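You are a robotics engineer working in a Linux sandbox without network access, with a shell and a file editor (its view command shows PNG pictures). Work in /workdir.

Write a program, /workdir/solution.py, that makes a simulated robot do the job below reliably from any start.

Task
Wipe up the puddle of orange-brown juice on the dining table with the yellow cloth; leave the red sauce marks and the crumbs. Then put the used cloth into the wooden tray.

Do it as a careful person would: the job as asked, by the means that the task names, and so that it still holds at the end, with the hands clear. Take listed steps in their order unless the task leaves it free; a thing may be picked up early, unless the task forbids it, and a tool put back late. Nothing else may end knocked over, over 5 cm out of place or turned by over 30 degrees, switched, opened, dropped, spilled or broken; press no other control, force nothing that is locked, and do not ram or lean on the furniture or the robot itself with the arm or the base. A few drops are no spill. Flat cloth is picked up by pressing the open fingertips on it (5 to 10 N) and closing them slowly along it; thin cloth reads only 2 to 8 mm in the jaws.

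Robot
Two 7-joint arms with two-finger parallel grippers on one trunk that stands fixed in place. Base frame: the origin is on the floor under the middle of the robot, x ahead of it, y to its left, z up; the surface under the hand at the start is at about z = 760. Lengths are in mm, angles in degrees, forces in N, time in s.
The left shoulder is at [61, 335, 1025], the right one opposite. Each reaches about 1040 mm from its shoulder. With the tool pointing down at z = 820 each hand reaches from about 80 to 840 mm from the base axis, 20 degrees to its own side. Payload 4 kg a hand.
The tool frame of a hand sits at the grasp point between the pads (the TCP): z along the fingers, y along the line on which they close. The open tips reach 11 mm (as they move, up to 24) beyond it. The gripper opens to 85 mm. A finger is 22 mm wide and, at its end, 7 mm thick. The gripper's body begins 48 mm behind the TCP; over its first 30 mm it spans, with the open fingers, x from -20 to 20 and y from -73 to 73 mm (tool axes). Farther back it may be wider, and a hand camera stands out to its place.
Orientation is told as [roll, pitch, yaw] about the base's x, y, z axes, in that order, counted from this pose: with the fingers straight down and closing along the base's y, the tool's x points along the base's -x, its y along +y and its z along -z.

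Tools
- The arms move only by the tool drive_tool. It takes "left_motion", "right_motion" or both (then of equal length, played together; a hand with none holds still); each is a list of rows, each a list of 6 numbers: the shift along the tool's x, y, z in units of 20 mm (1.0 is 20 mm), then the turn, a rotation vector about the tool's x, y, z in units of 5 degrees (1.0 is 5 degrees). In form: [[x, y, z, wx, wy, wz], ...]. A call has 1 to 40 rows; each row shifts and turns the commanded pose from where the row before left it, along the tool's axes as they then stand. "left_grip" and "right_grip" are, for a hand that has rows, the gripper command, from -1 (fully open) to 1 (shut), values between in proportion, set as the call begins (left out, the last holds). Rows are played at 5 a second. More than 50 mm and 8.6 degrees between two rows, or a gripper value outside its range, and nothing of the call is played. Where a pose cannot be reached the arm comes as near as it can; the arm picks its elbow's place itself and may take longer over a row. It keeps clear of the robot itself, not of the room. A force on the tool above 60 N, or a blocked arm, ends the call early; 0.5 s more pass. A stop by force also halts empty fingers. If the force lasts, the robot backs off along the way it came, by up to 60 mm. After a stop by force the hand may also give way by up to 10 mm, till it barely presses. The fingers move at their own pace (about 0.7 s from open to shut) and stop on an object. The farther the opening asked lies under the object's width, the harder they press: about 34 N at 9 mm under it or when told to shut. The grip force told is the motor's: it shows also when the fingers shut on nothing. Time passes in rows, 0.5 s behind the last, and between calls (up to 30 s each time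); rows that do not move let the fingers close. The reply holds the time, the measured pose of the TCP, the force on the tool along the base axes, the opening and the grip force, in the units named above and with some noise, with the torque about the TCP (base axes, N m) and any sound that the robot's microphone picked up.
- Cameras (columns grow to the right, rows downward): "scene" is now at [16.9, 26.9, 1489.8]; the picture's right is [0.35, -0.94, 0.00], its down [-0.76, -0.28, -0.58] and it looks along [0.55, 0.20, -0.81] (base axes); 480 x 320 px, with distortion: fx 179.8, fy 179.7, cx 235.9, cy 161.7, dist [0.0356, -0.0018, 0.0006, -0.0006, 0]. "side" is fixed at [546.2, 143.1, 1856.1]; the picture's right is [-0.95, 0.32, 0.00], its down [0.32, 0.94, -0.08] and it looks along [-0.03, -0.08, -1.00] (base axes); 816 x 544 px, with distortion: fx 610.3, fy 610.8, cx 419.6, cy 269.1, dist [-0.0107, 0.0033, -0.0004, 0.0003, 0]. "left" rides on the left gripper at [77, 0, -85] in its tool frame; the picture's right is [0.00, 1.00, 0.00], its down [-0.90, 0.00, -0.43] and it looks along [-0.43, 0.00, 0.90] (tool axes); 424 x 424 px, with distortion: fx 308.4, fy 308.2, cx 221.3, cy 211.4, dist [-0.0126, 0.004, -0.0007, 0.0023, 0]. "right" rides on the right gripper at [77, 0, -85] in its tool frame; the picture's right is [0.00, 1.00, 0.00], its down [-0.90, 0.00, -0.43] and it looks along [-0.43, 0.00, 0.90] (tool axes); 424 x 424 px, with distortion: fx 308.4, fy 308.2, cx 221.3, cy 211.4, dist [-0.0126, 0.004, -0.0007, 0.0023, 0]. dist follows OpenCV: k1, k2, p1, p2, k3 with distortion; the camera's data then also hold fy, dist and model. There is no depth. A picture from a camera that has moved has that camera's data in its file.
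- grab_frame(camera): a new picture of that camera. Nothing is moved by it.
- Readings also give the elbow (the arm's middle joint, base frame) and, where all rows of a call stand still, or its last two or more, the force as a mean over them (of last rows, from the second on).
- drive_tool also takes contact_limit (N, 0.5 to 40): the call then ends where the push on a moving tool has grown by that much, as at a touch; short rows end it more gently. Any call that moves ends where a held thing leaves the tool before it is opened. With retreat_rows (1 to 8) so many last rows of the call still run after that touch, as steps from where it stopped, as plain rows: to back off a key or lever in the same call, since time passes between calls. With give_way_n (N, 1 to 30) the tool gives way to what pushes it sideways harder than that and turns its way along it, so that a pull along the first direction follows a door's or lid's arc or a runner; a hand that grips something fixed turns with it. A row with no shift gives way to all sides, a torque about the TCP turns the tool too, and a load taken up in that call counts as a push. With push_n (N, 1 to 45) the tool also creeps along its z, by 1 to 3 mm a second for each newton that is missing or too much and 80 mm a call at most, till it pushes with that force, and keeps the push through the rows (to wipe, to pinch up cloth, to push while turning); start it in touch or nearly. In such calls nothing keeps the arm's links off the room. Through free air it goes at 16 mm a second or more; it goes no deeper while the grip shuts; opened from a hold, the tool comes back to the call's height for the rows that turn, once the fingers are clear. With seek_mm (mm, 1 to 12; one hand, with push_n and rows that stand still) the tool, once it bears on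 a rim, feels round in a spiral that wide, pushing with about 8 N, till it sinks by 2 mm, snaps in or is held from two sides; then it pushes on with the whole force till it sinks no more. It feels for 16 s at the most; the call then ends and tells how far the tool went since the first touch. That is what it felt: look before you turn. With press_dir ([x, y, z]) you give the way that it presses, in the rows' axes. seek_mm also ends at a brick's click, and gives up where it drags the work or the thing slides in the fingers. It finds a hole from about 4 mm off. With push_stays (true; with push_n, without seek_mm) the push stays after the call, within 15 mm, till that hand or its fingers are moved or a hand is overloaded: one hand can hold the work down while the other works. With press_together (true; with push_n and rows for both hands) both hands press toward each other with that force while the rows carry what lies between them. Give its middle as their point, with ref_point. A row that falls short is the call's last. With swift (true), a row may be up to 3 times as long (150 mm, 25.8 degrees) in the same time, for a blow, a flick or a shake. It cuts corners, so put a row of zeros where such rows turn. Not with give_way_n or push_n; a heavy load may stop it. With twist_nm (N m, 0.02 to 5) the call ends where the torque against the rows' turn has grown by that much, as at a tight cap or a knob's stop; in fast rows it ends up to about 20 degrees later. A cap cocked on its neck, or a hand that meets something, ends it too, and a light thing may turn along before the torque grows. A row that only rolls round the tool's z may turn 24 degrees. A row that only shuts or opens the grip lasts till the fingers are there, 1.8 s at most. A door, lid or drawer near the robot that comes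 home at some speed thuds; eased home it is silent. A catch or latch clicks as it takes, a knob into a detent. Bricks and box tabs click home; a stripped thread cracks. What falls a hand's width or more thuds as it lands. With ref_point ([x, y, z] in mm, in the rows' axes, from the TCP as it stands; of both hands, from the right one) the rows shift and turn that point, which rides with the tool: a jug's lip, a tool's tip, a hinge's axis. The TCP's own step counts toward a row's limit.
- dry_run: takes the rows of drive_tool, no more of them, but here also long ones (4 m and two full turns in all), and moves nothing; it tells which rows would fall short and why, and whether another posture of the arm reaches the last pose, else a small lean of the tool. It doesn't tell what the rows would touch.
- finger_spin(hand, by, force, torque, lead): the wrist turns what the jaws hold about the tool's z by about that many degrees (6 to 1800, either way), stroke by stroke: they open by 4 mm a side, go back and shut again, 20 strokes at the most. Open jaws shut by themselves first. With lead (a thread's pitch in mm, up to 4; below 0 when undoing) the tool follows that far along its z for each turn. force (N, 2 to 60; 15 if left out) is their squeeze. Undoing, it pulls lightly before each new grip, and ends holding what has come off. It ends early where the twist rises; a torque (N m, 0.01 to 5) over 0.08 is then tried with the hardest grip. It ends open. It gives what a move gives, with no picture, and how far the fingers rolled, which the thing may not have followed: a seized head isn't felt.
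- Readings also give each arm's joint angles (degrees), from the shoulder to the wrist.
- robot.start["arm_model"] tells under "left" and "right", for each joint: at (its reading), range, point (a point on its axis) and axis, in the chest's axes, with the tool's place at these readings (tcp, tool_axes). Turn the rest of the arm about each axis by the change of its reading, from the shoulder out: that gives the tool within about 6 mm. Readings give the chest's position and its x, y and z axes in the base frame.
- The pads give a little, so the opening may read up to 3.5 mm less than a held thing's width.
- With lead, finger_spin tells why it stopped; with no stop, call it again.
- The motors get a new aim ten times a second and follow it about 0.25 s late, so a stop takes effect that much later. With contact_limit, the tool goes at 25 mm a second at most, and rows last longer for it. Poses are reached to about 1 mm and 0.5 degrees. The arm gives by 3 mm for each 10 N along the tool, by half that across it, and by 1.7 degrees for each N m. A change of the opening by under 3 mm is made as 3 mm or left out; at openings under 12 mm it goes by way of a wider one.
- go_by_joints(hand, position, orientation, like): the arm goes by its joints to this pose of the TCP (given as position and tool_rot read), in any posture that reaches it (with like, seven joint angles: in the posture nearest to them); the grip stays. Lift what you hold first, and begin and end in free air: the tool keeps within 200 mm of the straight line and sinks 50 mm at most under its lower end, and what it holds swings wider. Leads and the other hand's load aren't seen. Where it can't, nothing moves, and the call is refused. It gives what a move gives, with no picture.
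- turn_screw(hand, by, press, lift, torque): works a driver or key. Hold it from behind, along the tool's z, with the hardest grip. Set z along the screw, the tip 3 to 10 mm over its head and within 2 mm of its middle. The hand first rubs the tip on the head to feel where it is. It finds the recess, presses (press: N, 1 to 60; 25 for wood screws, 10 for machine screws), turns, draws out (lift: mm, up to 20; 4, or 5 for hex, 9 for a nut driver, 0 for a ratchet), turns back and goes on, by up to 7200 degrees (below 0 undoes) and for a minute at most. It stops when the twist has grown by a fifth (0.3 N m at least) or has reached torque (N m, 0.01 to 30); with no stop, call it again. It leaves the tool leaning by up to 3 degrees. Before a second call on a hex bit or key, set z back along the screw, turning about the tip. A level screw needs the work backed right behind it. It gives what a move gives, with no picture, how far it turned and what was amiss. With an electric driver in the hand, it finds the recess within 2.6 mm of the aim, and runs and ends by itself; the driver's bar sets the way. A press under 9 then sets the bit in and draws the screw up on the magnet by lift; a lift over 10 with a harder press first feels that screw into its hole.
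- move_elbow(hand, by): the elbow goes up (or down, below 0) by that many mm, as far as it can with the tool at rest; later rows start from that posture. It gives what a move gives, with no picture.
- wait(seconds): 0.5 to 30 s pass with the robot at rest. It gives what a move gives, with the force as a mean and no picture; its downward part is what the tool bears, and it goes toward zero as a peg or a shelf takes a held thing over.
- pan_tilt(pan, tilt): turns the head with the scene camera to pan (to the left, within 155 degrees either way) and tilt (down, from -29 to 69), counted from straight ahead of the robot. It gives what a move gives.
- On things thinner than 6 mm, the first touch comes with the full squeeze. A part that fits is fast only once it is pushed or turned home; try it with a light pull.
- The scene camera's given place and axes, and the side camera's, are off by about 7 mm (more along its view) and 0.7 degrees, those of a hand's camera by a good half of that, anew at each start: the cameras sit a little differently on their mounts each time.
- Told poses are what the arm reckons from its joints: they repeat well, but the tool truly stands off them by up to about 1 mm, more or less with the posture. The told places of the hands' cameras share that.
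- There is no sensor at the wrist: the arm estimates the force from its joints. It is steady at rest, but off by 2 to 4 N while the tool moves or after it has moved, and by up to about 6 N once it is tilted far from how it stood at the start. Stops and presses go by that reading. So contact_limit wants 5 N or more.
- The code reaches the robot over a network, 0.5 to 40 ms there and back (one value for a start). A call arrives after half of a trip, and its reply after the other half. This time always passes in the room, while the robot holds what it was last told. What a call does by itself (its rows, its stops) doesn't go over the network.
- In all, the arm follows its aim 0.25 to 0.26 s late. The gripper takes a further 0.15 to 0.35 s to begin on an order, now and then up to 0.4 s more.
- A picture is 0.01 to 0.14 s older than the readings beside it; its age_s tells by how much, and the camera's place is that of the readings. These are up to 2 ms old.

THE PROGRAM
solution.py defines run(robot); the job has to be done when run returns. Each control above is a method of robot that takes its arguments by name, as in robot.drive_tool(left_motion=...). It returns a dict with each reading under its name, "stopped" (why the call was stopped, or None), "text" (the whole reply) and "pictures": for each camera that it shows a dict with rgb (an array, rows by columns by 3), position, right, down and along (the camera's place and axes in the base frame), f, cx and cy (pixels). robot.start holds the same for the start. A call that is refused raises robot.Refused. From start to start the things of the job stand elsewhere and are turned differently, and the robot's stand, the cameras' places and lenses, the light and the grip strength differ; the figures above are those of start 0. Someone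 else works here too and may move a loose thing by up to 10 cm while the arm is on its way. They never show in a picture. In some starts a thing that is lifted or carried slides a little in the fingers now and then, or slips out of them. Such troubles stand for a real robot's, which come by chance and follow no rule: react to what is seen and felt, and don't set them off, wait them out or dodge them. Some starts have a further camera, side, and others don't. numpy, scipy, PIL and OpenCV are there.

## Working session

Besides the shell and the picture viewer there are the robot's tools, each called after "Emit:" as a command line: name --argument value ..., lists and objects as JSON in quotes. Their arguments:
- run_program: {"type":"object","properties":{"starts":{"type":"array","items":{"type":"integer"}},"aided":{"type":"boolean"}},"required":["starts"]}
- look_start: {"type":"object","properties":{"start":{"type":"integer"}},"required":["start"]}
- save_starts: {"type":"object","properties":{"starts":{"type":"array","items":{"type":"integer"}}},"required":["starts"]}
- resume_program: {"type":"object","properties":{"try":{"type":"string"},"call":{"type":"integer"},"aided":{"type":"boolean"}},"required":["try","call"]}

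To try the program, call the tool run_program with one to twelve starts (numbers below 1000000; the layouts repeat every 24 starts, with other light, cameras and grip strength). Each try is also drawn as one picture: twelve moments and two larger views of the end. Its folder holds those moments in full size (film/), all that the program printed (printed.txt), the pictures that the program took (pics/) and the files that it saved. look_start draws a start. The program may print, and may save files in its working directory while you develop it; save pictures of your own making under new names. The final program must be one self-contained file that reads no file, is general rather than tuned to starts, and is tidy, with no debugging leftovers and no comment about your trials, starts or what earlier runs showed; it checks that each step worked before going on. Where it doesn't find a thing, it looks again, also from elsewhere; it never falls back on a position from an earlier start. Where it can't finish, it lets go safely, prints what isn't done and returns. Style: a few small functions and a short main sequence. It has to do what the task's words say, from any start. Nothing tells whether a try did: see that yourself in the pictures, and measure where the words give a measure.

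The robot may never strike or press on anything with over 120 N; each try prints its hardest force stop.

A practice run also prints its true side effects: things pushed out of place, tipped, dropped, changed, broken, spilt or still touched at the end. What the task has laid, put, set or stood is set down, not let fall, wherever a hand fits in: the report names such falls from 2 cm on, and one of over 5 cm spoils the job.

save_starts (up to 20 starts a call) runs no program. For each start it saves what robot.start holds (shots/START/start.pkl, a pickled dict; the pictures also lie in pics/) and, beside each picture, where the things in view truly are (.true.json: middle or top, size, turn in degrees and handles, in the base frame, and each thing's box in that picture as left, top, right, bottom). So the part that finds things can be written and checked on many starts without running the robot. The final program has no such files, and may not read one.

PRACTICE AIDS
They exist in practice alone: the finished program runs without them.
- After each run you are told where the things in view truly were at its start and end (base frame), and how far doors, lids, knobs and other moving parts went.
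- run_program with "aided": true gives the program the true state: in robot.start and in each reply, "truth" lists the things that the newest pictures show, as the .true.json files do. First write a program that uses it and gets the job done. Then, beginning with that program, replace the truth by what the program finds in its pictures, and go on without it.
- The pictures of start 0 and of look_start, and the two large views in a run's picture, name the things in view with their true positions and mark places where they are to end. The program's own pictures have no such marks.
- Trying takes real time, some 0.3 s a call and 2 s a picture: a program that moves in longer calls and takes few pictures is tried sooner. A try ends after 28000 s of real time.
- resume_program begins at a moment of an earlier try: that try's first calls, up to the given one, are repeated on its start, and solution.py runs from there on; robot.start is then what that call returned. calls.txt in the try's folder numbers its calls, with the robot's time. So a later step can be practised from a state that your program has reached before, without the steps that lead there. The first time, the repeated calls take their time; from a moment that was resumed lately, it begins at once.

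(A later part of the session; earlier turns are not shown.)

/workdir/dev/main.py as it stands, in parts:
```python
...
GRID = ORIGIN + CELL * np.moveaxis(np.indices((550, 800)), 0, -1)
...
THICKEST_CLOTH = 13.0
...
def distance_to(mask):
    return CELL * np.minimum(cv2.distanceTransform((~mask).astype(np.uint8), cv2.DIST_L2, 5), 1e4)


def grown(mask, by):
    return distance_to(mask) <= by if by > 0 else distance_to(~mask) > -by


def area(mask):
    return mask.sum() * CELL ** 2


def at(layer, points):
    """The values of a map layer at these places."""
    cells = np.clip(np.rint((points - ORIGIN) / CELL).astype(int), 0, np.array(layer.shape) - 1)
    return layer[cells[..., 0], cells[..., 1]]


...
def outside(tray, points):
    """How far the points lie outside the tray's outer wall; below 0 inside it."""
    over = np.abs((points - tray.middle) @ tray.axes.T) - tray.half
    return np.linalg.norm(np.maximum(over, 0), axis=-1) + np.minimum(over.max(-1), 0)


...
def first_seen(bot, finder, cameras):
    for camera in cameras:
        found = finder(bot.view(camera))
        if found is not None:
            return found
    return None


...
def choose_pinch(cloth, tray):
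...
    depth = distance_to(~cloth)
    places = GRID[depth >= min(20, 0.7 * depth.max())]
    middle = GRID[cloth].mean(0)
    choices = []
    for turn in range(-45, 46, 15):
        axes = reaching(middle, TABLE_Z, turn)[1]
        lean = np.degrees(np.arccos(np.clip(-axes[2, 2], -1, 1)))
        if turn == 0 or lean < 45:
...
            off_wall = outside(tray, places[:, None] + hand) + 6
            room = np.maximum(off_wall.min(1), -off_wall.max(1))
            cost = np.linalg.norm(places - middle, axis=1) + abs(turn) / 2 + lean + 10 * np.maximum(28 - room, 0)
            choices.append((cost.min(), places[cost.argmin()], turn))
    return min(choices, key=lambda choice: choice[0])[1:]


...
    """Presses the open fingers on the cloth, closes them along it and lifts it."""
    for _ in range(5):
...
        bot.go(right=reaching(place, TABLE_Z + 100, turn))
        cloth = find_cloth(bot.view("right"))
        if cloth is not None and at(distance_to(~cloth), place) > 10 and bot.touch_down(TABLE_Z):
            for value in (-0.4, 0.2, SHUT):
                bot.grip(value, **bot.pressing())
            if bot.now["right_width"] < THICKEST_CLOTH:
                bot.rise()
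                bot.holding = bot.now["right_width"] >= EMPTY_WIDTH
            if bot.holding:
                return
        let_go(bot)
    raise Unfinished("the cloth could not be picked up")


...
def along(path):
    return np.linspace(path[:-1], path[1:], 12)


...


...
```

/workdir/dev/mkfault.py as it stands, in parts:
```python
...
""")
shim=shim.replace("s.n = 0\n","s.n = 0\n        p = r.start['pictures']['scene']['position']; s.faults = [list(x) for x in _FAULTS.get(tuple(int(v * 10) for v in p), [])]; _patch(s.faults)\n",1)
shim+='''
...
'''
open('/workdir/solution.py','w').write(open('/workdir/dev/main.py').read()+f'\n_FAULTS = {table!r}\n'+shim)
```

View /workdir/dev/s.png

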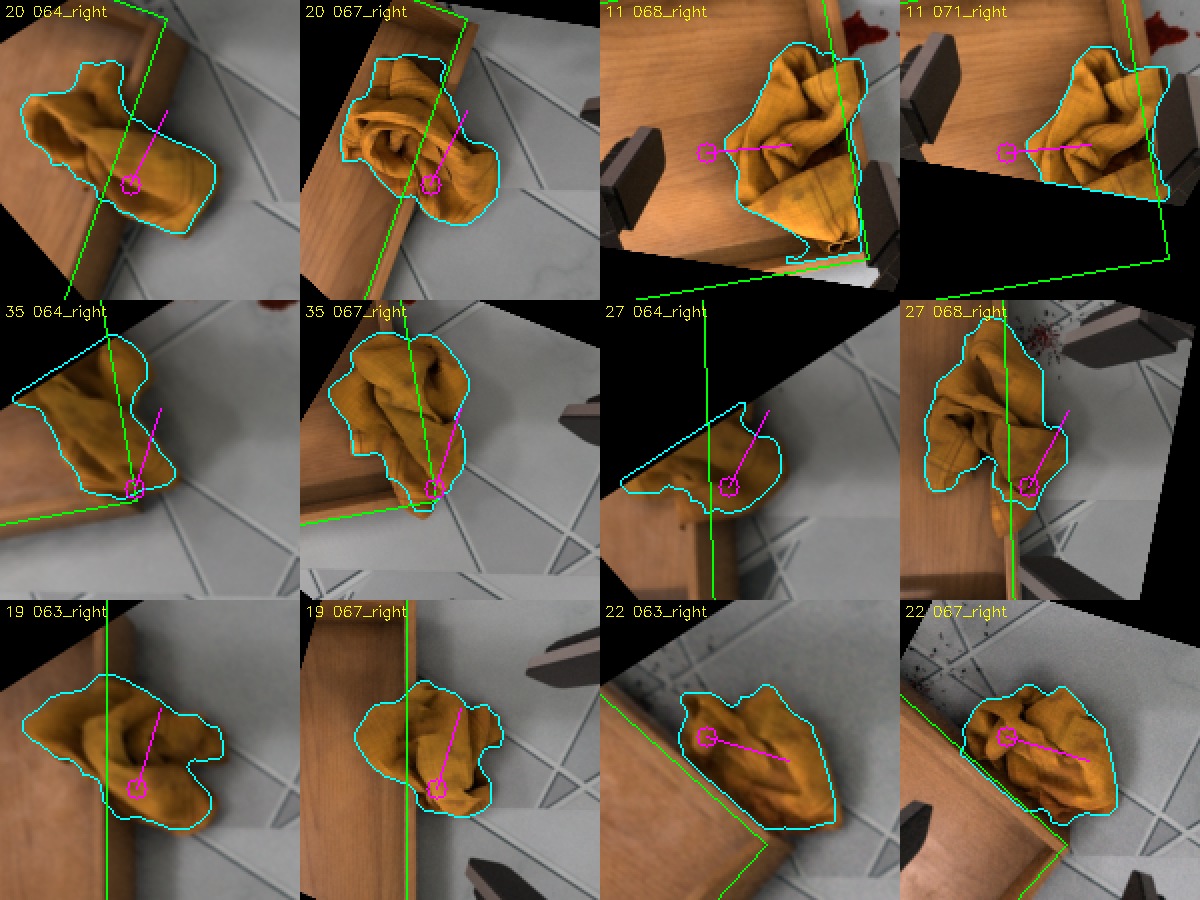

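```bash
cd /workdir && python3 - <<'E'
p='dev/main.py'; s=open(p).read()
s=s.replace("places = GRID[depth >= min(20, 0.7 * depth.max())]","places = GRID[depth >= min(14, 0.7 * depth.max())]")
s=s.replace("np.maximum(28 - room, 0)","np.maximum(35 - room, 0)")
s=s.replace("at(distance_to(~cloth), place) > 10 and","at(cloth, place) and")
open(p,'w').write(s)
E
sed -n '1,60p;175,205p;330,600p' dev/main.py; awk 'length>118' dev/main.py
```

```text
"""Wipe the juice off the table with the yellow cloth, then lay the cloth in the tray.

The right hand does the work. The left hand only carries its camera.
Pictures are laid out on a top-view map of the table, where things are told apart by colour.
Lengths are in mm, angles in degrees, forces in N, places in the base frame.
"""
from collections import namedtuple
from contextlib import suppress
from itertools import product

import cv2
import numpy as np
from scipy import ndimage
from scipy.spatial.transform import Rotation

TABLE_Z = 760.0
RIM_Z = TABLE_Z + 50
HOVER_Z = TABLE_Z + 190
CARRY_Z = TABLE_Z + 280

CELL = 2.0
ORIGIN = np.array([150.0, -800.0])
GRID = ORIGIN + CELL * np.moveaxis(np.indices((550, 800)), 0, -1)

FINGERS_DOWN = np.diag([-1.0, 1.0, -1.0])
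RIGHT_SHOULDER = np.array([61.0, -335.0, 1025.0])
WRIST_TO_TCP = 310.0
SHOULDER_TO_WRIST = 700.0
CAMERA_IN_TOOL = np.array([77.0, 0.0, -85.0])
EASY_REACH = 900.0

# Where each hand's camera waits, and the part of the table that it watches from there.
POSTS = {"left": ([470.0, 480.0, 1260.0], [660.0, 200.0]), "right": ([470.0, -330.0, 1260.0], [640.0, -220.0])}

STILL = [0.0] * 6
OPEN, SHUT = -1.0, 1.0
TOUCH_N = 6.0
PRESS_N = 7.0
EMPTY_WIDTH = 1.0
THICKEST_CLOTH = 13.0
CLEAN_AREA = 30.0

Tray = namedtuple("Tray", "middle axes half")


class Unfinished(Exception):
    """The job can't be carried on."""


class Slipped(Exception):
    """The cloth has left the fingers."""


# ---------------------------------------------------------------- seeing

class View:
    """A picture, white-balanced on the table top, that can be laid out on the map."""

    def __init__(self, picture):
        self.picture = picture
        bounds.append((edges[full[0]], edges[full[-1] + 1]))
    low, high = np.transpose(bounds)
    within = ((spots >= low) & (spots <= high)).all(1).sum()
    overlap = within / (len(places) + np.prod(high - low) / CELL ** 2 - within)
    return overlap, Tray((low + high) / 2 @ axes, axes, (high - low) / 2)


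def find_tray(view, known=None):
    """The largest wooden rectangle (wooden both at foot and at rim height), or None.

    A known tray stays while no wood shows outside it, and only a view of all of it replaces it.
    """
    wood = view.brown(TABLE_Z) & view.brown(RIM_Z) & ~view.yellow(TABLE_Z + 25)
    for patch in blobs(grown(grown(wood, -8), 8), 30000):
        if known and area(patch) > 2 * known.half.prod() and area(patch & (outside(known, GRID) > 20)) < 1000:
            return known
        overlap, tray = max((fit_rectangle(GRID[patch], turn) for turn in range(0, 90, 2)), key=lambda fit: fit[0])
        if overlap > 0.65 and (not known or (np.sort(tray.half) > np.sort(known.half) - 25).all()):
            return tray
    return None


def outside(tray, points):
    """How far the points lie outside the tray's outer wall; below 0 inside it."""
    over = np.abs((points - tray.middle) @ tray.axes.T) - tray.half
    return np.linalg.norm(np.maximum(over, 0), axis=-1) + np.minimum(over.max(-1), 0)


# ---------------------------------------------------------------- moving

def frame(heading):
def take_posts(bot):
    """Raises both hands over the table, turning their cameras outward on the way."""
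    goals = {hand: looking(*post) for hand, post in POSTS.items()}
    bot.go(**{hand: ((bot.pose(hand)[0] + goals[hand][0]) / 2, tool_axes(heading, 0))
              for hand, heading in (("left", -100), ("right", 100))})
    bot.go(**goals)
    bot.turn_head(0)


def first_seen(bot, finder, cameras):
    for camera in cameras:
        found = finder(bot.view(camera))
        if found is not None:
            return found
    return None


def search(bot, name, finder, cameras):
    """Finds a thing with these cameras; failing that, looks over the table from other places."""
    found = first_seen(bot, finder, cameras)
    if found is not None:
        return found
    bot.go(right=reaching([520, -340], CARRY_Z))
    cameras = ["left", "scene"] + ["side"] * ("side" in bot.robot.start["pictures"])
    for place in ([550, 350], [750, 100], [500, -100], [700, -300]):
        bot.go(left=looking([420, 250 + 0.5 * place[1], 1280], place))
        bot.turn_head(bearing(place))
        found = first_seen(bot, finder, cameras)
        if found is not None:
            break
    bot.go(left=looking(*POSTS["left"]))
    bot.turn_head(0)
    if found is None:
        raise Unfinished(f"the {name} is nowhere to be seen")
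    return found


def locate_tray(bot):
    """Looks at the tray anew, since it may have been moved."""
    bot.tray = search(bot, "tray", lambda view: find_tray(view, bot.tray), ["left", "scene"])
    return bot.tray


# ---------------------------------------------------------------- picking up the cloth

def choose_pinch(cloth, tray):
    """The place and hand turn nearest the cloth's middle where the open hand stays on one side of the tray's wall."""
    depth = distance_to(~cloth)
    places = GRID[depth >= min(14, 0.7 * depth.max())]
    middle = GRID[cloth].mean(0)
    choices = []
    for turn in range(-45, 46, 15):
        axes = reaching(middle, TABLE_Z, turn)[1]
        lean = np.degrees(np.arccos(np.clip(-axes[2, 2], -1, 1)))
        if turn == 0 or lean < 45:
            hand = [side * axes[:2, 1] - back * axes[:2, 2] for side in (-75, 0, 75) for back in (0, 70)]
            off_wall = outside(tray, places[:, None] + hand) + 6
            room = np.maximum(off_wall.min(1), -off_wall.max(1))
            cost = np.linalg.norm(places - middle, axis=1) + abs(turn) / 2 + lean + 10 * np.maximum(35 - room, 0)
            choices.append((cost.min(), places[cost.argmin()], turn))
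    return min(choices, key=lambda choice: choice[0])[1:]


def hover_over_cloth(bot):
    """Brings the open hand over the cloth, following it if it is moved; gives the pinch to take."""
    for _ in range(5):
        cloth = search(bot, "cloth", find_cloth, ["right", "left", "scene"])
        place, turn = choose_pinch(cloth, locate_tray(bot))
        if np.linalg.norm(bot.pose()[0] - [*place, HOVER_Z]) < 30:
            break
        bot.go(right=reaching(place, HOVER_Z, turn))
    return place, turn


def pick_up_cloth(bot):
    """Presses the open fingers on the cloth, closes them along it and lifts it."""
    for _ in range(5):
        place, turn = hover_over_cloth(bot)
        bot.go(right=reaching(place, TABLE_Z + 100, turn))
        cloth = find_cloth(bot.view("right"))
        if cloth is not None and at(cloth, place) and bot.touch_down(TABLE_Z):
            for value in (-0.4, 0.2, SHUT):
                bot.grip(value, **bot.pressing())
            if bot.now["right_width"] < THICKEST_CLOTH:
                bot.rise()
                bot.holding = bot.now["right_width"] >= EMPTY_WIDTH
            if bot.holding:
                return
        let_go(bot)
    raise Unfinished("the cloth could not be picked up")


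def let_go(bot):
    """Opens the fingers and draws them up out of the cloth."""
    bot.holding = False
    bot.move(15, [bot.shifted([0, 0, 6])])
    bot.grip(OPEN, rows=6)
    bot.move(15, [bot.shifted(-70 * bot.pose()[1][:, 2] + [0, 0, 20])])
    bot.move(25, [reaching(bot.pose()[0][:2], CARRY_Z)])


def with_cloth(bot, step, *arguments):
    """Repeats a step till it tells that it has worked, picking the cloth up whenever it isn't held."""
    for _ in range(6):
        try:
            if not bot.holding:
                pick_up_cloth(bot)
            if step(bot, *arguments):
                return True
        except Slipped:
            print("The cloth slipped out of the fingers.")
            let_go(bot)
    return False


# ---------------------------------------------------------------- wiping

def look_at_puddle(bot, puddle):
    """Holds the cloth aside and gives the juice that is there and the free part of the table."""
    middle = GRID[puddle].mean(0)
    for offset in ([-110, 130], [-160, 30]):
        eye = [*(middle + offset), TABLE_Z + 450]
        bot.go(right=reaching(middle + [190, -40], CARRY_Z), left=looking(eye, middle))
        close, wide = bot.view("left"), bot.view("scene")
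        bot.go(left=looking(*POSTS["left"]))
        off_tray = outside(locate_tray(bot), GRID) > 30
        for view in (close, wide):
            if (view.stained() | view.plain())[grown(puddle, 20) & off_tray].mean() > 0.97:
                juice = find_juice(view, puddle) & off_tray
                free = (close.plain() | wide.plain()) & ~find_marks(close) | grown(juice | puddle, 20)
                return juice, free
    raise Unfinished("the puddle's place can't be seen")


def strokes(juice, heading, shift):
    """A path to and fro over the juice that begins and ends well beside it."""
    axes = frame(heading)
    spots = GRID[juice] @ axes.T
    (first, right), (last, left) = spots.min(0), spots.max(0)
    half = max((left - right) / 2 - 15, 15)
    lanes = (right + left) / 2 + shift + np.array([0, *np.linspace(-half, half, int(half / 35) * 2 + 2), 0])
    ends = [first - 120, last + 50]
    return np.array([(ends[(i + k) % 2], lane) for i, lane in enumerate(lanes) for k in (0, 1)]) @ axes


def along(path):
    return np.linspace(path[:-1], path[1:], 12)


def plan_wipe(juice, free, tray):
    """The strokes that keep the hand off the tray and the cloth farthest from all other things and marks."""
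    crowding = np.maximum(130 - distance_to(~free), 0) ** 2
    for shifts in ([0], [-20, 20], [-40, 40]):
        paths = [strokes(juice, heading, shift) for heading, shift in product(range(0, 360, 10), shifts)]
        paths = [path for path in paths if outside(tray, along(path)).min() > 55]
        if paths:
            return min(paths, key=lambda path: at(crowding, along(path)).mean() + at(crowding, path[0]) / 2)
    raise Unfinished("there is no room to wipe beside the tray")


def wipe(bot, path):
    """Sets the cloth down at the path's beginning, rubs it along and lifts it; tells whether it got through."""
    bot.go(30, right=reaching(path[0], CARRY_Z))
    if outside(locate_tray(bot), along(path)).min() < 35:
        return False
    farthest = max(path, key=lambda place: np.linalg.norm(place - RIGHT_SHOULDER[:2]))
    axes = reaching(farthest, TABLE_Z + 70)[1]
    bot.go(30, right=(np.append(path[0], TABLE_Z + 70), axes))
    through = bot.touch_down(TABLE_Z + 12)
    for i in range(1, len(path), 2):
        stroke = [(np.append(place, bot.pose()[0][2]), axes) for place in path[i:i + 2]]
        through = through and not bot.move(16, stroke, **bot.pressing())
    bot.rise()
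    return through


def wipe_puddle(bot, puddle):
    juice, free = look_at_puddle(bot, puddle)
    return wipe(bot, plan_wipe(juice | puddle, free, bot.tray))


def wipe_remains(bot, puddle):
    """Tells whether the table is clean; if it isn't, wipes what is left."""
    juice, free = look_at_puddle(bot, puddle)
    clean = area(juice) <= CLEAN_AREA
    if not clean:
        wipe(bot, plan_wipe(juice, free, bot.tray))
    return clean


# ---------------------------------------------------------------- putting the cloth away

def resting_place(tray):
    """The tray's middle or, where that is a long reach, a nearer place with room for the cloth."""
    depth = -outside(tray, GRID)
    roomy = depth >= min(100, depth.max())
    places = GRID[roomy]
    stretch = np.maximum(np.linalg.norm(places - RIGHT_SHOULDER[:2], axis=1) - EASY_REACH, 0)
    return places[np.argmin(2 * stretch - depth[roomy] + np.linalg.norm(places - tray.middle, axis=1) / 10)]


def lies_in_tray(bot):
    """Takes the hand away and looks whether all of the cloth lies inside the tray."""
    bot.go(right=looking(*POSTS["right"]))
    cloth = search(bot, "cloth", lambda view: find_cloth(view, RIM_Z), ["left", "right"])
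    return area(cloth & (outside(locate_tray(bot), GRID) > -5)) < 400


def put_away(bot):
    """Lowers the cloth onto the tray's floor and lets go; tells whether it then lies inside."""
    try:
        for _ in range(5):
            place = resting_place(locate_tray(bot))
            if np.linalg.norm(bot.pose()[0] - [*place, CARRY_Z]) < 30:
                break
            bot.go(30, right=reaching(place, CARRY_Z))
        bot.go(25, right=reaching(place, TABLE_Z + 110))
        if not bot.touch_down(TABLE_Z + 20):
            bot.rise()
            return False
    except Slipped:
        print("The cloth slipped out of the fingers.")
    let_go(bot)
    return lies_in_tray(bot)


def give_up(bot):
    """Sets the cloth down where it hangs, if it is held, and frees the hand."""
    with suppress(Slipped, bot.robot.Refused):
        if bot.holding:
            bot.touch_down(TABLE_Z + 12)
    with suppress(bot.robot.Refused):
        let_go(bot)


def run(robot):
    bot = Bot(robot)
    wiped = stowed = False
    try:
        take_posts(bot)
        puddle = search(bot, "puddle", find_puddle, ["right", "scene"])
        locate_tray(bot)
        wiped = with_cloth(bot, wipe_puddle, puddle) and with_cloth(bot, wipe_remains, puddle)
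        stowed = with_cloth(bot, put_away)
    except (Unfinished, robot.Refused) as reason:
        print(f"Stopped: {reason}.")
    if not stowed:
        give_up(bot)
    print("The juice is wiped up." if wiped else "Not done: the juice is not wiped up.")
    print("The cloth lies in the tray." if stowed else "Not done: the cloth is not in the tray.")
```

```bash
cd /workdir && python3 - <<'E'
p='dev/main.py'; s=open(p).read()
def rep(a,b):
    global s
    assert s.count(a)==1,(a,s.count(a)); s=s.replace(a,b)
rep('''        if known and area(patch) > 2 * known.half.prod() and area(patch & (outside(known, GRID) > 20)) < 1000:
            return known
''','''        if known:
            gap = outside(known, GRID)
            if patch[gap < 0].mean() > 0.5 and area(patch & (gap > 20)) < 1000:
                return known
''')
rep('''    """The place and hand turn nearest the cloth's middle where the open hand stays on one side of the tray's wall."""''',
    '''    """A place near the cloth's middle, and a hand turn, that keep the open hand to one side of the tray's wall."""''')
rep('''def first_seen(bot, finder, cameras):
''','''def first_seen(bot, finder, cameras):
    """What the finder makes of the first of these cameras that shows its thing, or None."""
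''')
rep('''def along(path):
''','''def along(path):
    """Points all along a path."""
''')
rep('''def wipe_puddle(bot, puddle):
''','''def wipe_puddle(bot, puddle):
    """Wipes over all of the puddle's place; tells whether the strokes got through."""
''')
rep('''def grown(mask, by):
''','''def grown(mask, by):
    """The mask widened by that much; below 0, narrowed."""
''')
rep('''            if bot.now["right_width"] < THICKEST_CLOTH:''','''            if bot.now["right_width"] < THICKEST_CLOTH:  # anything thicker is not the cloth alone''')
open(p,'w').write(s)
p='dev/mkfault.py'; s=open(p).read()
s=s.replace("for v in p), [])]; _patch","for v in p), [('put_away/go',1,0.65,0)])]; _patch"); open(p,'w').write(s)
E
cat > dev/faults.txt <<'E'
{20: [],
 11: [('put_away/go',1,0.68,0)],
 27: [('put_away/go',1,0.78,0)],
 19: [('put_away/go',1,0.66,0)],
 4: [('put_away/go',1,0.52,0)],
 0: [('put_away/go',1,0.55,0)]}
E
python3 dev/mkfault.py && python3 -m py_compile solution.py && grep -c "0.65,0)\])\]" solution.py; awk 'length>120' dev/main.py; wc -l dev/main.py
```

```text
1
585 dev/main.py
```

Emit:
run_program --starts '[20,44,68,11,27,19,4,0]' --aided true

```text
start 20: the program ran to its end; ended at 97 s after 50 calls; force stops 0; side effects: none; picture: runs/010_start20/film.png
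truly, at the start (base frame, mm): wiping cloth middle [733.0, -203.0, 777.0], its own corners [[769.0, -92.0, 761.0], [811.0, -215.0, 761.0], [695.0, -304.0, 761.0], [593.0, -168.0, 761.0]], 30% lying open; wooden tray middle [574.0, 237.0, 791.0], turned -20.0 degrees; sponge middle [630.0, -375.0, 776.0]
truly, at the end (base frame, mm): wiping cloth middle [583.0, 260.0, 790.0], its own corners [[507.0, 279.0, 771.0], [665.0, 282.0, 772.0], [619.0, 259.0, 770.0], [548.0, 218.0, 776.0]], 17% lying open; wooden tray middle [574.0, 237.0, 791.0], turned -20.0 degrees; sponge middle [630.0, -375.0, 776.0]
truly, parts that move: tomato ketchup bottle flip lid turns from 0 (shut) to 150 (open) degrees: -0 at the start, -0 to -0 on the way, -0 at the end; spray trigger turns from 0 (shut) to 20 (open) degrees: -0 at the start, -0 to -0 on the way, -0 at the end
The juice is wiped up.
The cloth lies in the tray.

start 44: the program ran to its end; ended at 134 s after 74 calls; force stops 0; side effects: none; picture: runs/010_start44/film.png
truly, at the start (base frame, mm): wiping cloth middle [733.0, -203.0, 777.0], its own corners [[769.0, -92.0, 761.0], [811.0, -215.0, 761.0], [695.0, -304.0, 761.0], [593.0, -168.0, 761.0]], 30% lying open; wooden tray middle [574.0, 237.0, 791.0], turned -20.0 degrees; sponge middle [630.0, -375.0, 776.0]
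truly, at the end (base frame, mm): wiping cloth middle [565.0, 213.0, 790.0], its own corners [[565.0, 202.0, 773.0], [592.0, 127.0, 773.0], [573.0, 190.0, 770.0], [510.0, 193.0, 773.0]], 16% lying open; wooden tray middle [574.0, 237.0, 791.0], turned -20.0 degrees; sponge middle [630.0, -375.0, 776.0]
truly, parts that move: tomato ketchup bottle flip lid turns from 0 (shut) to 150 (open) degrees: -0 at the start, -0 to -0 on the way, -0 at the end; spray trigger turns from 0 (shut) to 20 (open) degrees: -0 at the start, -0 to -0 on the way, -0 at the end
EMULATED DROP ['put_away/go', 0, 0.65, 0] [611.8, 68.5, 1038.8] 0.0
The cloth slipped out of the fingers.
The juice is wiped up.
The cloth lies in the tray.

start 68: the program ran to its end; ended at 139 s after 74 calls; force stops 0; side effects: none; picture: runs/010_start68/film.png
truly, at the start (base frame, mm): wiping cloth middle [733.0, -203.0, 777.0], its own corners [[769.0, -92.0, 761.0], [811.0, -215.0, 761.0], [695.0, -303.0, 761.0], [593.0, -168.0, 761.0]], 30% lying open; wooden tray middle [574.0, 237.0, 791.0], turned -20.0 degrees; sponge middle [630.0, -375.0, 776.0]
truly, at the end (base frame, mm): wiping cloth middle [570.0, 216.0, 792.0], its own corners [[537.0, 202.0, 770.0], [601.0, 310.0, 772.0], [558.0, 232.0, 770.0], [514.0, 190.0, 788.0]], 13% lying open; wooden tray middle [574.0, 237.0, 791.0], turned -20.0 degrees; sponge middle [630.0, -375.0, 776.0]
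truly, parts that move: tomato ketchup bottle flip lid turns from 0 (shut) to 150 (open) degrees: -0 at the start, -0 to -0 on the way, -0 at the end; spray trigger turns from 0 (shut) to 20 (open) degrees: -0 at the start, -0 to -0 on the way, -0 at the end
EMULATED DROP ['put_away/go', 0, 0.65, 0] [614.0, 69.4, 1039.4] 0.0
The cloth slipped out of the fingers.
The juice is wiped up.
The cloth lies in the tray.

start 11: the program ran to its end; ended at 129 s after 74 calls; force stops 0; side effects: none; picture: runs/010_start11/film.png
truly, at the start (base frame, mm): wiping cloth middle [733.0, -153.0, 777.0], its own corners [[769.0, -42.0, 761.0], [811.0, -165.0, 761.0], [695.0, -254.0, 761.0], [593.0, -118.0, 761.0]], 30% lying open; wooden tray middle [769.0, 294.0, 791.0], turned 100.0 degrees; sponge middle [630.0, -325.0, 776.0]
truly, at the end (base frame, mm): wiping cloth middle [807.0, 217.0, 789.0], its own corners [[732.0, 188.0, 770.0], [771.0, 239.0, 777.0], [809.0, 258.0, 770.0], [797.0, 208.0, 770.0]], 13% lying open; wooden tray middle [769.0, 294.0, 791.0], turned 100.0 degrees; sponge middle [630.0, -325.0, 776.0]
truly, parts that move: tomato ketchup bottle flip lid turns from 0 (shut) to 150 (open) degrees: -0 at the start, -0 to -0 on the way, -0 at the end; spray trigger turns from 0 (shut) to 20 (open) degrees: -0 at the start, -0 to -0 on the way, -0 at the end
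EMULATED DROP ['put_away/go', 0, 0.68, 0] [737.5, 68.9, 1039.1] 0.0
The cloth slipped out of the fingers.
The juice is wiped up.
The cloth lies in the tray.

start 27: the program ran to its end; ended at 147 s after 77 calls; force stops 0; side effects: none; picture: runs/010_start27/film.png
truly, at the start (base frame, mm): wiping cloth middle [833.0, -203.0, 777.0], its own corners [[869.0, -92.0, 761.0], [911.0, -215.0, 761.0], [795.0, -304.0, 761.0], [693.0, -168.0, 761.0]], 30% lying open; wooden tray middle [778.0, 289.0, 791.0], turned 2.0 degrees
truly, at the end (base frame, mm): wiping cloth middle [727.0, 296.0, 791.0], its own corners [[809.0, 292.0, 770.0], [718.0, 256.0, 792.0], [758.0, 318.0, 789.0], [734.0, 228.0, 776.0]], 13% lying open; wooden tray middle [782.0, 289.0, 791.0], turned 2.0 degrees
truly, parts that move: tomato ketchup bottle flip lid turns from 0 (shut) to 150 (open) degrees: -0 at the start, -0 to -0 on the way, -0 at the end; spray trigger turns from 0 (shut) to 20 (open) degrees: -0 at the start, -0 to -0 on the way, -0 at the end
EMULATED DROP ['put_away/go', 0, 0.78, 0] [727.7, 167.3, 1040.2] 0.0
The cloth slipped out of the fingers.
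The juice is wiped up.
The cloth lies in the tray.

start 19: the program ran to its end; ended at 138 s after 74 calls; force stops 0; side effects: none; picture: runs/010_start19/film.png
truly, at the start (base frame, mm): wiping cloth middle [783.0, -153.0, 777.0], its own corners [[819.0, -42.0, 761.0], [861.0, -165.0, 761.0], [745.0, -254.0, 761.0], [643.0, -118.0, 761.0]], 30% lying open; wooden tray middle [607.0, 197.0, 791.0], turned -180.0 degrees; sponge middle [680.0, -325.0, 776.0]
truly, at the end (base frame, mm): wiping cloth middle [575.0, 170.0, 792.0], its own corners [[552.0, 239.0, 771.0], [581.0, 171.0, 780.0], [565.0, 188.0, 770.0], [568.0, 195.0, 770.0]], 13% lying open; wooden tray middle [607.0, 197.0, 791.0], turned -180.0 degrees; sponge middle [680.0, -325.0, 776.0]
truly, parts that move: tomato ketchup bottle flip lid turns from 0 (shut) to 150 (open) degrees: -0 at the start, -0 to -0 on the way, -0 at the end; spray trigger turns from 0 (shut) to 20 (open) degrees: -0 at the start, -0 to -0 on the way, -0 at the end
EMULATED DROP ['put_away/go', 0, 0.66, 0] [650.8, 60.8, 1039.5] 0.0
The cloth slipped out of the fingers.
The juice is wiped up.
The cloth lies in the tray.

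start 4: the program ran to its end; ended at 141 s after 74 calls; force stops 0; side effects: none; picture: runs/010_start4/film.png
truly, at the start (base frame, mm): wiping cloth middle [733.0, -253.0, 777.0], its own corners [[769.0, -142.0, 761.0], [811.0, -265.0, 761.0], [695.0, -354.0, 761.0], [593.0, -218.0, 761.0]], 30% lying open; wooden tray middle [624.0, 138.0, 791.0], turned 139.0 degrees; sponge middle [630.0, -425.0, 776.0]
truly, at the end (base frame, mm): wiping cloth middle [647.0, 97.0, 787.0], its own corners [[587.0, 104.0, 770.0], [685.0, 135.0, 786.0], [664.0, 129.0, 770.0], [588.0, 59.0, 776.0]], 15% lying open; wooden tray middle [624.0, 138.0, 791.0], turned 139.0 degrees; sponge middle [630.0, -425.0, 776.0]
truly, parts that move: tomato ketchup bottle flip lid turns from 0 (shut) to 150 (open) degrees: -0 at the start, -0 to -0 on the way, -0 at the end; spray trigger turns from 0 (shut) to 20 (open) degrees: -0 at the start, -0 to -0 on the way, -0 at the end
EMULATED DROP ['put_away/go', 0, 0.52, 0] [653.6, -61.3, 1038.5] 0.0
The cloth slipped out of the fingers.
The juice is wiped up.
The cloth lies in the tray.

start 0: the program ran to its end; ended at 152 s after 77 calls; force stops 0; side effects: none; picture: runs/010_start0/film.png
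truly, at the start (base frame, mm): wiping cloth middle [733.0, -203.0, 777.0], its own corners [[769.0, -92.0, 761.0], [811.0, -215.0, 761.0], [695.0, -304.0, 761.0], [593.0, -168.0, 761.0]], 30% lying open; wooden tray middle [574.0, 178.0, 791.0], turned 148.0 degrees; sponge middle [630.0, -375.0, 776.0]
truly, at the end (base frame, mm): wiping cloth middle [588.0, 178.0, 791.0], its own corners [[589.0, 222.0, 770.0], [578.0, 156.0, 770.0], [596.0, 200.0, 791.0], [585.0, 148.0, 788.0]], 12% lying open; wooden tray middle [574.0, 178.0, 791.0], turned 148.0 degrees; sponge middle [630.0, -375.0, 776.0]
truly, parts that move: tomato ketchup bottle flip lid turns from 0 (shut) to 150 (open) degrees: -0 at the start, -0 to -0 on the way, -0 at the end; spray trigger turns from 0 (shut) to 20 (open) degrees: -0 at the start, -0 to -0 on the way, -0 at the end
EMULATED DROP ['put_away/go', 0, 0.55, 0] [621.8, -18.6, 1039.9] 0.0
The cloth slipped out of the fingers.
The juice is wiped up.
The cloth lies in the tray.
```

```bash
cd /workdir && cp dev/main.py solution.py && python3 -m py_compile solution.py && grep -nE "open\(|_log|truth|EMULATED|FAULT" solution.py; md5sum solution.py; python3 - <<'E'
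import random, ast
random.seed(5); L=list(range(24)); random.shuffle(L)
S=[24*random.randrange(10,41000)+l for l in L]; print(S[:12]); print(S[12:])
src=open('solution.py').read(); t=ast.parse(src)
defs=[n.name for n in ast.walk(t) if isinstance(n,(ast.FunctionDef,ast.ClassDef))]+[x.id for n in t.body if isinstance(n,ast.Assign) for x in ast.walk(n.targets[0]) if isinstance(x,ast.Name)]+[a.asname or a.name for n in t.body if isinstance(n,(ast.Import,ast.ImportFrom)) for a in n.names]
import re
print('unused:',[d for d in defs if len(re.findall(r'\b'+d+r'\b',src))<2])
E
```

```text
2fef7bafe0fabd60a9ebc4de8ed934f7  solution.py
[286630, 612781, 251265, 113397, 218514, 972154, 971404, 699900, 199518, 208227, 3047, 8597]
[329679, 339146, 261113, 262081, 455263, 493574, 313056, 848368, 322340, 285971, 309896, 602995]
unused: ['run']
```

Emit:
run_program --starts '[286630,612781,251265,113397,218514,972154,971404,699900,199518,208227,3047,8597]'

```text
start 286630: the program ran to its end; ended at 93 s after 50 calls; force stops 0; side effects: none; picture: runs/011_start286630/film.png
truly, at the start (base frame, mm): wiping cloth middle [733.0, -153.0, 777.0], its own corners [[769.0, -42.0, 761.0], [811.0, -165.0, 761.0], [695.0, -254.0, 761.0], [593.0, -118.0, 761.0]], 30% lying open; wooden tray middle [637.0, 249.0, 791.0], turned -131.0 degrees; sponge middle [630.0, -325.0, 776.0]
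truly, at the end (base frame, mm): wiping cloth middle [650.0, 257.0, 789.0], its own corners [[640.0, 266.0, 771.0], [708.0, 243.0, 770.0], [670.0, 260.0, 770.0], [625.0, 251.0, 770.0]], 18% lying open; wooden tray middle [637.0, 249.0, 791.0], turned -131.0 degrees; sponge middle [630.0, -325.0, 776.0]
truly, parts that move: tomato ketchup bottle flip lid turns from 0 (shut) to 150 (open) degrees: -0 at the start, -0 to -0 on the way, -0 at the end
The juice is wiped up.
The cloth lies in the tray.

start 612781: the program ran to its end; ended at 98 s after 50 calls; force stops 0; side effects: none; picture: runs/011_start612781/film.png
truly, at the start (base frame, mm): wiping cloth middle [783.0, -203.0, 777.0], its own corners [[819.0, -92.0, 761.0], [861.0, -215.0, 761.0], [745.0, -303.0, 761.0], [643.0, -168.0, 761.0]], 30% lying open; wooden tray middle [710.0, 193.0, 791.0], turned -2.0 degrees; sponge middle [680.0, -375.0, 776.0]
truly, at the end (base frame, mm): wiping cloth middle [729.0, 208.0, 788.0], its own corners [[703.0, 265.0, 770.0], [791.0, 183.0, 773.0], [755.0, 210.0, 770.0], [651.0, 184.0, 774.0]], 16% lying open; wooden tray middle [710.0, 193.0, 791.0], turned -2.0 degrees; sponge middle [680.0, -375.0, 776.0]
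truly, parts that move: tomato ketchup bottle flip lid turns from 0 (shut) to 150 (open) degrees: -0 at the start, -0 to -0 on the way, -0 at the end; spray trigger turns from 0 (shut) to 20 (open) degrees: -0 at the start, -0 to -0 on the way, -0 at the end
The juice is wiped up.
The cloth lies in the tray.

start 251265: the program ran to its end; ended at 95 s after 50 calls; force stops 0; side effects: none; picture: runs/011_start251265/film.png
truly, at the start (base frame, mm): wiping cloth middle [733.0, -253.0, 777.0], its own corners [[769.0, -142.0, 761.0], [811.0, -265.0, 761.0], [695.0, -354.0, 761.0], [593.0, -218.0, 761.0]], 30% lying open; wooden tray middle [687.0, 160.0, 791.0], turned 79.0 degrees; sponge middle [630.0, -425.0, 776.0]
truly, at the end (base frame, mm): wiping cloth middle [689.0, 178.0, 789.0], its own corners [[665.0, 164.0, 770.0], [747.0, 249.0, 773.0], [738.0, 178.0, 770.0], [656.0, 154.0, 770.0]], 15% lying open; wooden tray middle [687.0, 160.0, 791.0], turned 79.0 degrees; sponge middle [630.0, -425.0, 776.0]
truly, parts that move: tomato ketchup bottle flip lid turns from 0 (shut) to 150 (open) degrees: -0 at the start, -0 to -0 on the way, -0 at the end
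The juice is wiped up.
The cloth lies in the tray.

start 113397: the program ran to its end; ended at 98 s after 50 calls; force stops 0; side effects: none; picture: runs/011_start113397/film.png
truly, at the start (base frame, mm): wiping cloth middle [733.0, -253.0, 777.0], its own corners [[769.0, -142.0, 761.0], [811.0, -265.0, 761.0], [695.0, -354.0, 761.0], [593.0, -218.0, 761.0]], 30% lying open; wooden tray middle [627.0, 218.0, 791.0], turned -20.0 degrees; sponge middle [630.0, -425.0, 776.0]
truly, at the end (base frame, mm): wiping cloth middle [651.0, 234.0, 789.0], its own corners [[614.0, 220.0, 770.0], [706.0, 302.0, 773.0], [693.0, 212.0, 770.0], [594.0, 204.0, 770.0]], 15% lying open; wooden tray middle [627.0, 218.0, 791.0], turned -20.0 degrees; sponge middle [630.0, -425.0, 776.0]
truly, parts that move: tomato ketchup bottle flip lid turns from 0 (shut) to 150 (open) degrees: -0 at the start, -0 to -0 on the way, -0 at the end; spray trigger turns from 0 (shut) to 20 (open) degrees: -0 at the start, -0 to -0 on the way, -0 at the end
The juice is wiped up.
The cloth lies in the tray.

start 218514: the program ran to its end; ended at 95 s after 50 calls; force stops 0; side effects: none; picture: runs/011_start218514/film.png
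truly, at the start (base frame, mm): wiping cloth middle [833.0, -203.0, 777.0], its own corners [[869.0, -92.0, 761.0], [911.0, -215.0, 761.0], [795.0, -304.0, 761.0], [693.0, -168.0, 761.0]], 30% lying open; wooden tray middle [687.0, 177.0, 791.0], turned -105.0 degrees
truly, at the end (base frame, mm): wiping cloth middle [690.0, 182.0, 787.0], its own corners [[652.0, 192.0, 770.0], [768.0, 188.0, 772.0], [723.0, 164.0, 774.0], [651.0, 144.0, 776.0]], 18% lying open; wooden tray middle [687.0, 177.0, 791.0], turned -105.0 degrees
truly, parts that move: tomato ketchup bottle flip lid turns from 0 (shut) to 150 (open) degrees: -0 at the start, -0 to -0 on the way, -0 at the end; spray trigger turns from 0 (shut) to 20 (open) degrees: -0 at the start, -0 to -0 on the way, -0 at the end
The juice is wiped up.
The cloth lies in the tray.

start 972154: the program ran to its end; ended at 98 s after 50 calls; force stops 0; side effects: none; picture: runs/011_start972154/film.png
truly, at the start (base frame, mm): wiping cloth middle [783.0, -153.0, 777.0], its own corners [[819.0, -42.0, 761.0], [861.0, -165.0, 761.0], [745.0, -253.0, 761.0], [643.0, -118.0, 761.0]], 30% lying open; wooden tray middle [610.0, 232.0, 791.0], turned 106.0 degrees
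truly, at the end (base frame, mm): wiping cloth middle [615.0, 232.0, 787.0], its own corners [[584.0, 252.0, 770.0], [705.0, 250.0, 771.0], [644.0, 214.0, 770.0], [563.0, 215.0, 776.0]], 18% lying open; wooden tray middle [610.0, 232.0, 791.0], turned 106.0 degrees; sponge middle [680.0, -325.0, 776.0]
truly, parts that move: tomato ketchup bottle flip lid turns from 0 (shut) to 150 (open) degrees: -0 at the start, -0 to -0 on the way, -0 at the end; spray trigger turns from 0 (shut) to 20 (open) degrees: -0 at the start, -0 to -0 on the way, -0 at the end
The juice is wiped up.
The cloth lies in the tray.

start 971404: the program ran to its end; ended at 95 s after 50 calls; force stops 0; side effects: none; picture: runs/011_start971404/film.png
truly, at the start (base frame, mm): wiping cloth middle [733.0, -253.0, 777.0], its own corners [[769.0, -142.0, 761.0], [811.0, -265.0, 761.0], [695.0, -354.0, 761.0], [593.0, -218.0, 761.0]], 30% lying open; wooden tray middle [624.0, 138.0, 791.0], turned 139.0 degrees; sponge middle [630.0, -425.0, 776.0]
truly, at the end (base frame, mm): wiping cloth middle [640.0, 144.0, 789.0], its own corners [[573.0, 175.0, 770.0], [709.0, 202.0, 773.0], [673.0, 143.0, 770.0], [588.0, 122.0, 781.0]], 17% lying open; wooden tray middle [624.0, 138.0, 791.0], turned 139.0 degrees; sponge middle [630.0, -425.0, 776.0]
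truly, parts that move: tomato ketchup bottle flip lid turns from 0 (shut) to 150 (open) degrees: -0 at the start, -0 to -0 on the way, -0 at the end; spray trigger turns from 0 (shut) to 20 (open) degrees: -0 at the start, -0 to -0 on the way, -0 at the end
The juice is wiped up.
The cloth lies in the tray.

start 699900: the program ran to its end; ended at 97 s after 50 calls; force stops 0; side effects: none; picture: runs/011_start699900/film.png
truly, at the start (base frame, mm): wiping cloth middle [783.0, -253.0, 777.0], its own corners [[819.0, -142.0, 761.0], [861.0, -265.0, 761.0], [745.0, -353.0, 761.0], [643.0, -218.0, 761.0]], 30% lying open; wooden tray middle [742.0, 99.0, 791.0], turned -166.0 degrees
truly, at the end (base frame, mm): wiping cloth middle [755.0, 125.0, 788.0], its own corners [[730.0, 108.0, 770.0], [827.0, 178.0, 773.0], [809.0, 124.0, 770.0], [705.0, 105.0, 770.0]], 14% lying open; wooden tray middle [742.0, 99.0, 791.0], turned -166.0 degrees; sponge middle [680.0, -425.0, 776.0]
truly, parts that move: tomato ketchup bottle flip lid turns from 0 (shut) to 150 (open) degrees: -0 at the start, -0 to -0 on the way, -0 at the end; spray trigger turns from 0 (shut) to 20 (open) degrees: -0 at the start, -0 to -0 on the way, -0 at the end
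The juice is wiped up.
The cloth lies in the tray.

start 199518: the program ran to its end; ended at 95 s after 50 calls; force stops 0; side effects: none; picture: runs/011_start199518/film.png
truly, at the start (base frame, mm): wiping cloth middle [733.0, -203.0, 777.0], its own corners [[769.0, -92.0, 761.0], [811.0, -215.0, 761.0], [695.0, -304.0, 761.0], [593.0, -168.0, 761.0]], 30% lying open; wooden tray middle [594.0, 217.0, 791.0], turned 92.0 degrees; sponge middle [630.0, -375.0, 776.0]
truly, at the end (base frame, mm): wiping cloth middle [606.0, 223.0, 788.0], its own corners [[551.0, 240.0, 770.0], [675.0, 239.0, 772.0], [631.0, 231.0, 771.0], [559.0, 222.0, 770.0]], 17% lying open; wooden tray middle [594.0, 217.0, 791.0], turned 92.0 degrees; sponge middle [630.0, -375.0, 776.0]
truly, parts that move: tomato ketchup bottle flip lid turns from 0 (shut) to 150 (open) degrees: -0 at the start, -0 to -0 on the way, -0 at the end; spray trigger turns from 0 (shut) to 20 (open) degrees: -0 at the start, -0 to -0 on the way, -0 at the end
The juice is wiped up.
The cloth lies in the tray.

start 208227: the program ran to its end; ended at 97 s after 50 calls; force stops 0; side effects: none; picture: runs/011_start208227/film.png
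truly, at the start (base frame, mm): wiping cloth middle [833.0, -203.0, 777.0], its own corners [[869.0, -92.0, 761.0], [911.0, -215.0, 761.0], [795.0, -303.0, 761.0], [693.0, -168.0, 761.0]], 30% lying open; wooden tray middle [778.0, 289.0, 791.0], turned 2.0 degrees
truly, at the end (base frame, mm): wiping cloth middle [723.0, 311.0, 789.0], its own corners [[686.0, 310.0, 770.0], [770.0, 375.0, 773.0], [787.0, 259.0, 770.0], [696.0, 282.0, 770.0]], 16% lying open; wooden tray middle [778.0, 289.0, 791.0], turned 3.0 degrees
truly, parts that move: tomato ketchup bottle flip lid turns from 0 (shut) to 150 (open) degrees: -0 at the start, -0 to -0 on the way, -0 at the end; spray trigger turns from 0 (shut) to 20 (open) degrees: -0 at the start, -0 to -0 on the way, -0 at the end
The juice is wiped up.
The cloth lies in the tray.

start 3047: the program ran to its end; ended at 98 s after 50 calls; force stops 0; side effects: none; picture: runs/011_start3047/film.png
truly, at the start (base frame, mm): wiping cloth middle [833.0, -203.0, 777.0], its own corners [[869.0, -92.0, 761.0], [911.0, -215.0, 761.0], [795.0, -304.0, 761.0], [693.0, -168.0, 761.0]], 30% lying open; wooden tray middle [669.0, 174.0, 791.0], turned 77.0 degrees; sponge middle [730.0, -375.0, 776.0]
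truly, at the end (base frame, mm): wiping cloth middle [676.0, 180.0, 788.0], its own corners [[633.0, 180.0, 770.0], [753.0, 211.0, 773.0], [713.0, 182.0, 770.0], [638.0, 149.0, 770.0]], 16% lying open; wooden tray middle [669.0, 174.0, 791.0], turned 77.0 degrees
truly, parts that move: tomato ketchup bottle flip lid turns from 0 (shut) to 150 (open) degrees: -0 at the start, -0 to -0 on the way, -0 at the end; spray trigger turns from 0 (shut) to 20 (open) degrees: -0 at the start, -0 to -0 on the way, -0 at the end
The juice is wiped up.
The cloth lies in the tray.

start 8597: the program ran to its end; ended at 101 s after 50 calls; force stops 0; side effects: none; picture: runs/011_start8597/film.png
truly, at the start (base frame, mm): wiping cloth middle [733.0, -253.0, 777.0], its own corners [[769.0, -142.0, 761.0], [811.0, -265.0, 761.0], [695.0, -354.0, 761.0], [593.0, -218.0, 761.0]], 30% lying open; wooden tray middle [600.0, 169.0, 791.0], turned 145.0 degrees; sponge middle [630.0, -425.0, 776.0]
truly, at the end (base frame, mm): wiping cloth middle [620.0, 166.0, 789.0], its own corners [[597.0, 172.0, 771.0], [632.0, 138.0, 770.0], [649.0, 169.0, 775.0], [573.0, 142.0, 774.0]], 16% lying open; wooden tray middle [600.0, 169.0, 791.0], turned 145.0 degrees; sponge middle [630.0, -425.0, 776.0]
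truly, parts that move: tomato ketchup bottle flip lid turns from 0 (shut) to 150 (open) degrees: -0 at the start, -0 to -0 on the way, -0 at the end; spray trigger turns from 0 (shut) to 20 (open) degrees: -0 at the start, -0 to -0 on the way, -0 at the end
The juice is wiped up.
The cloth lies in the tray.
```

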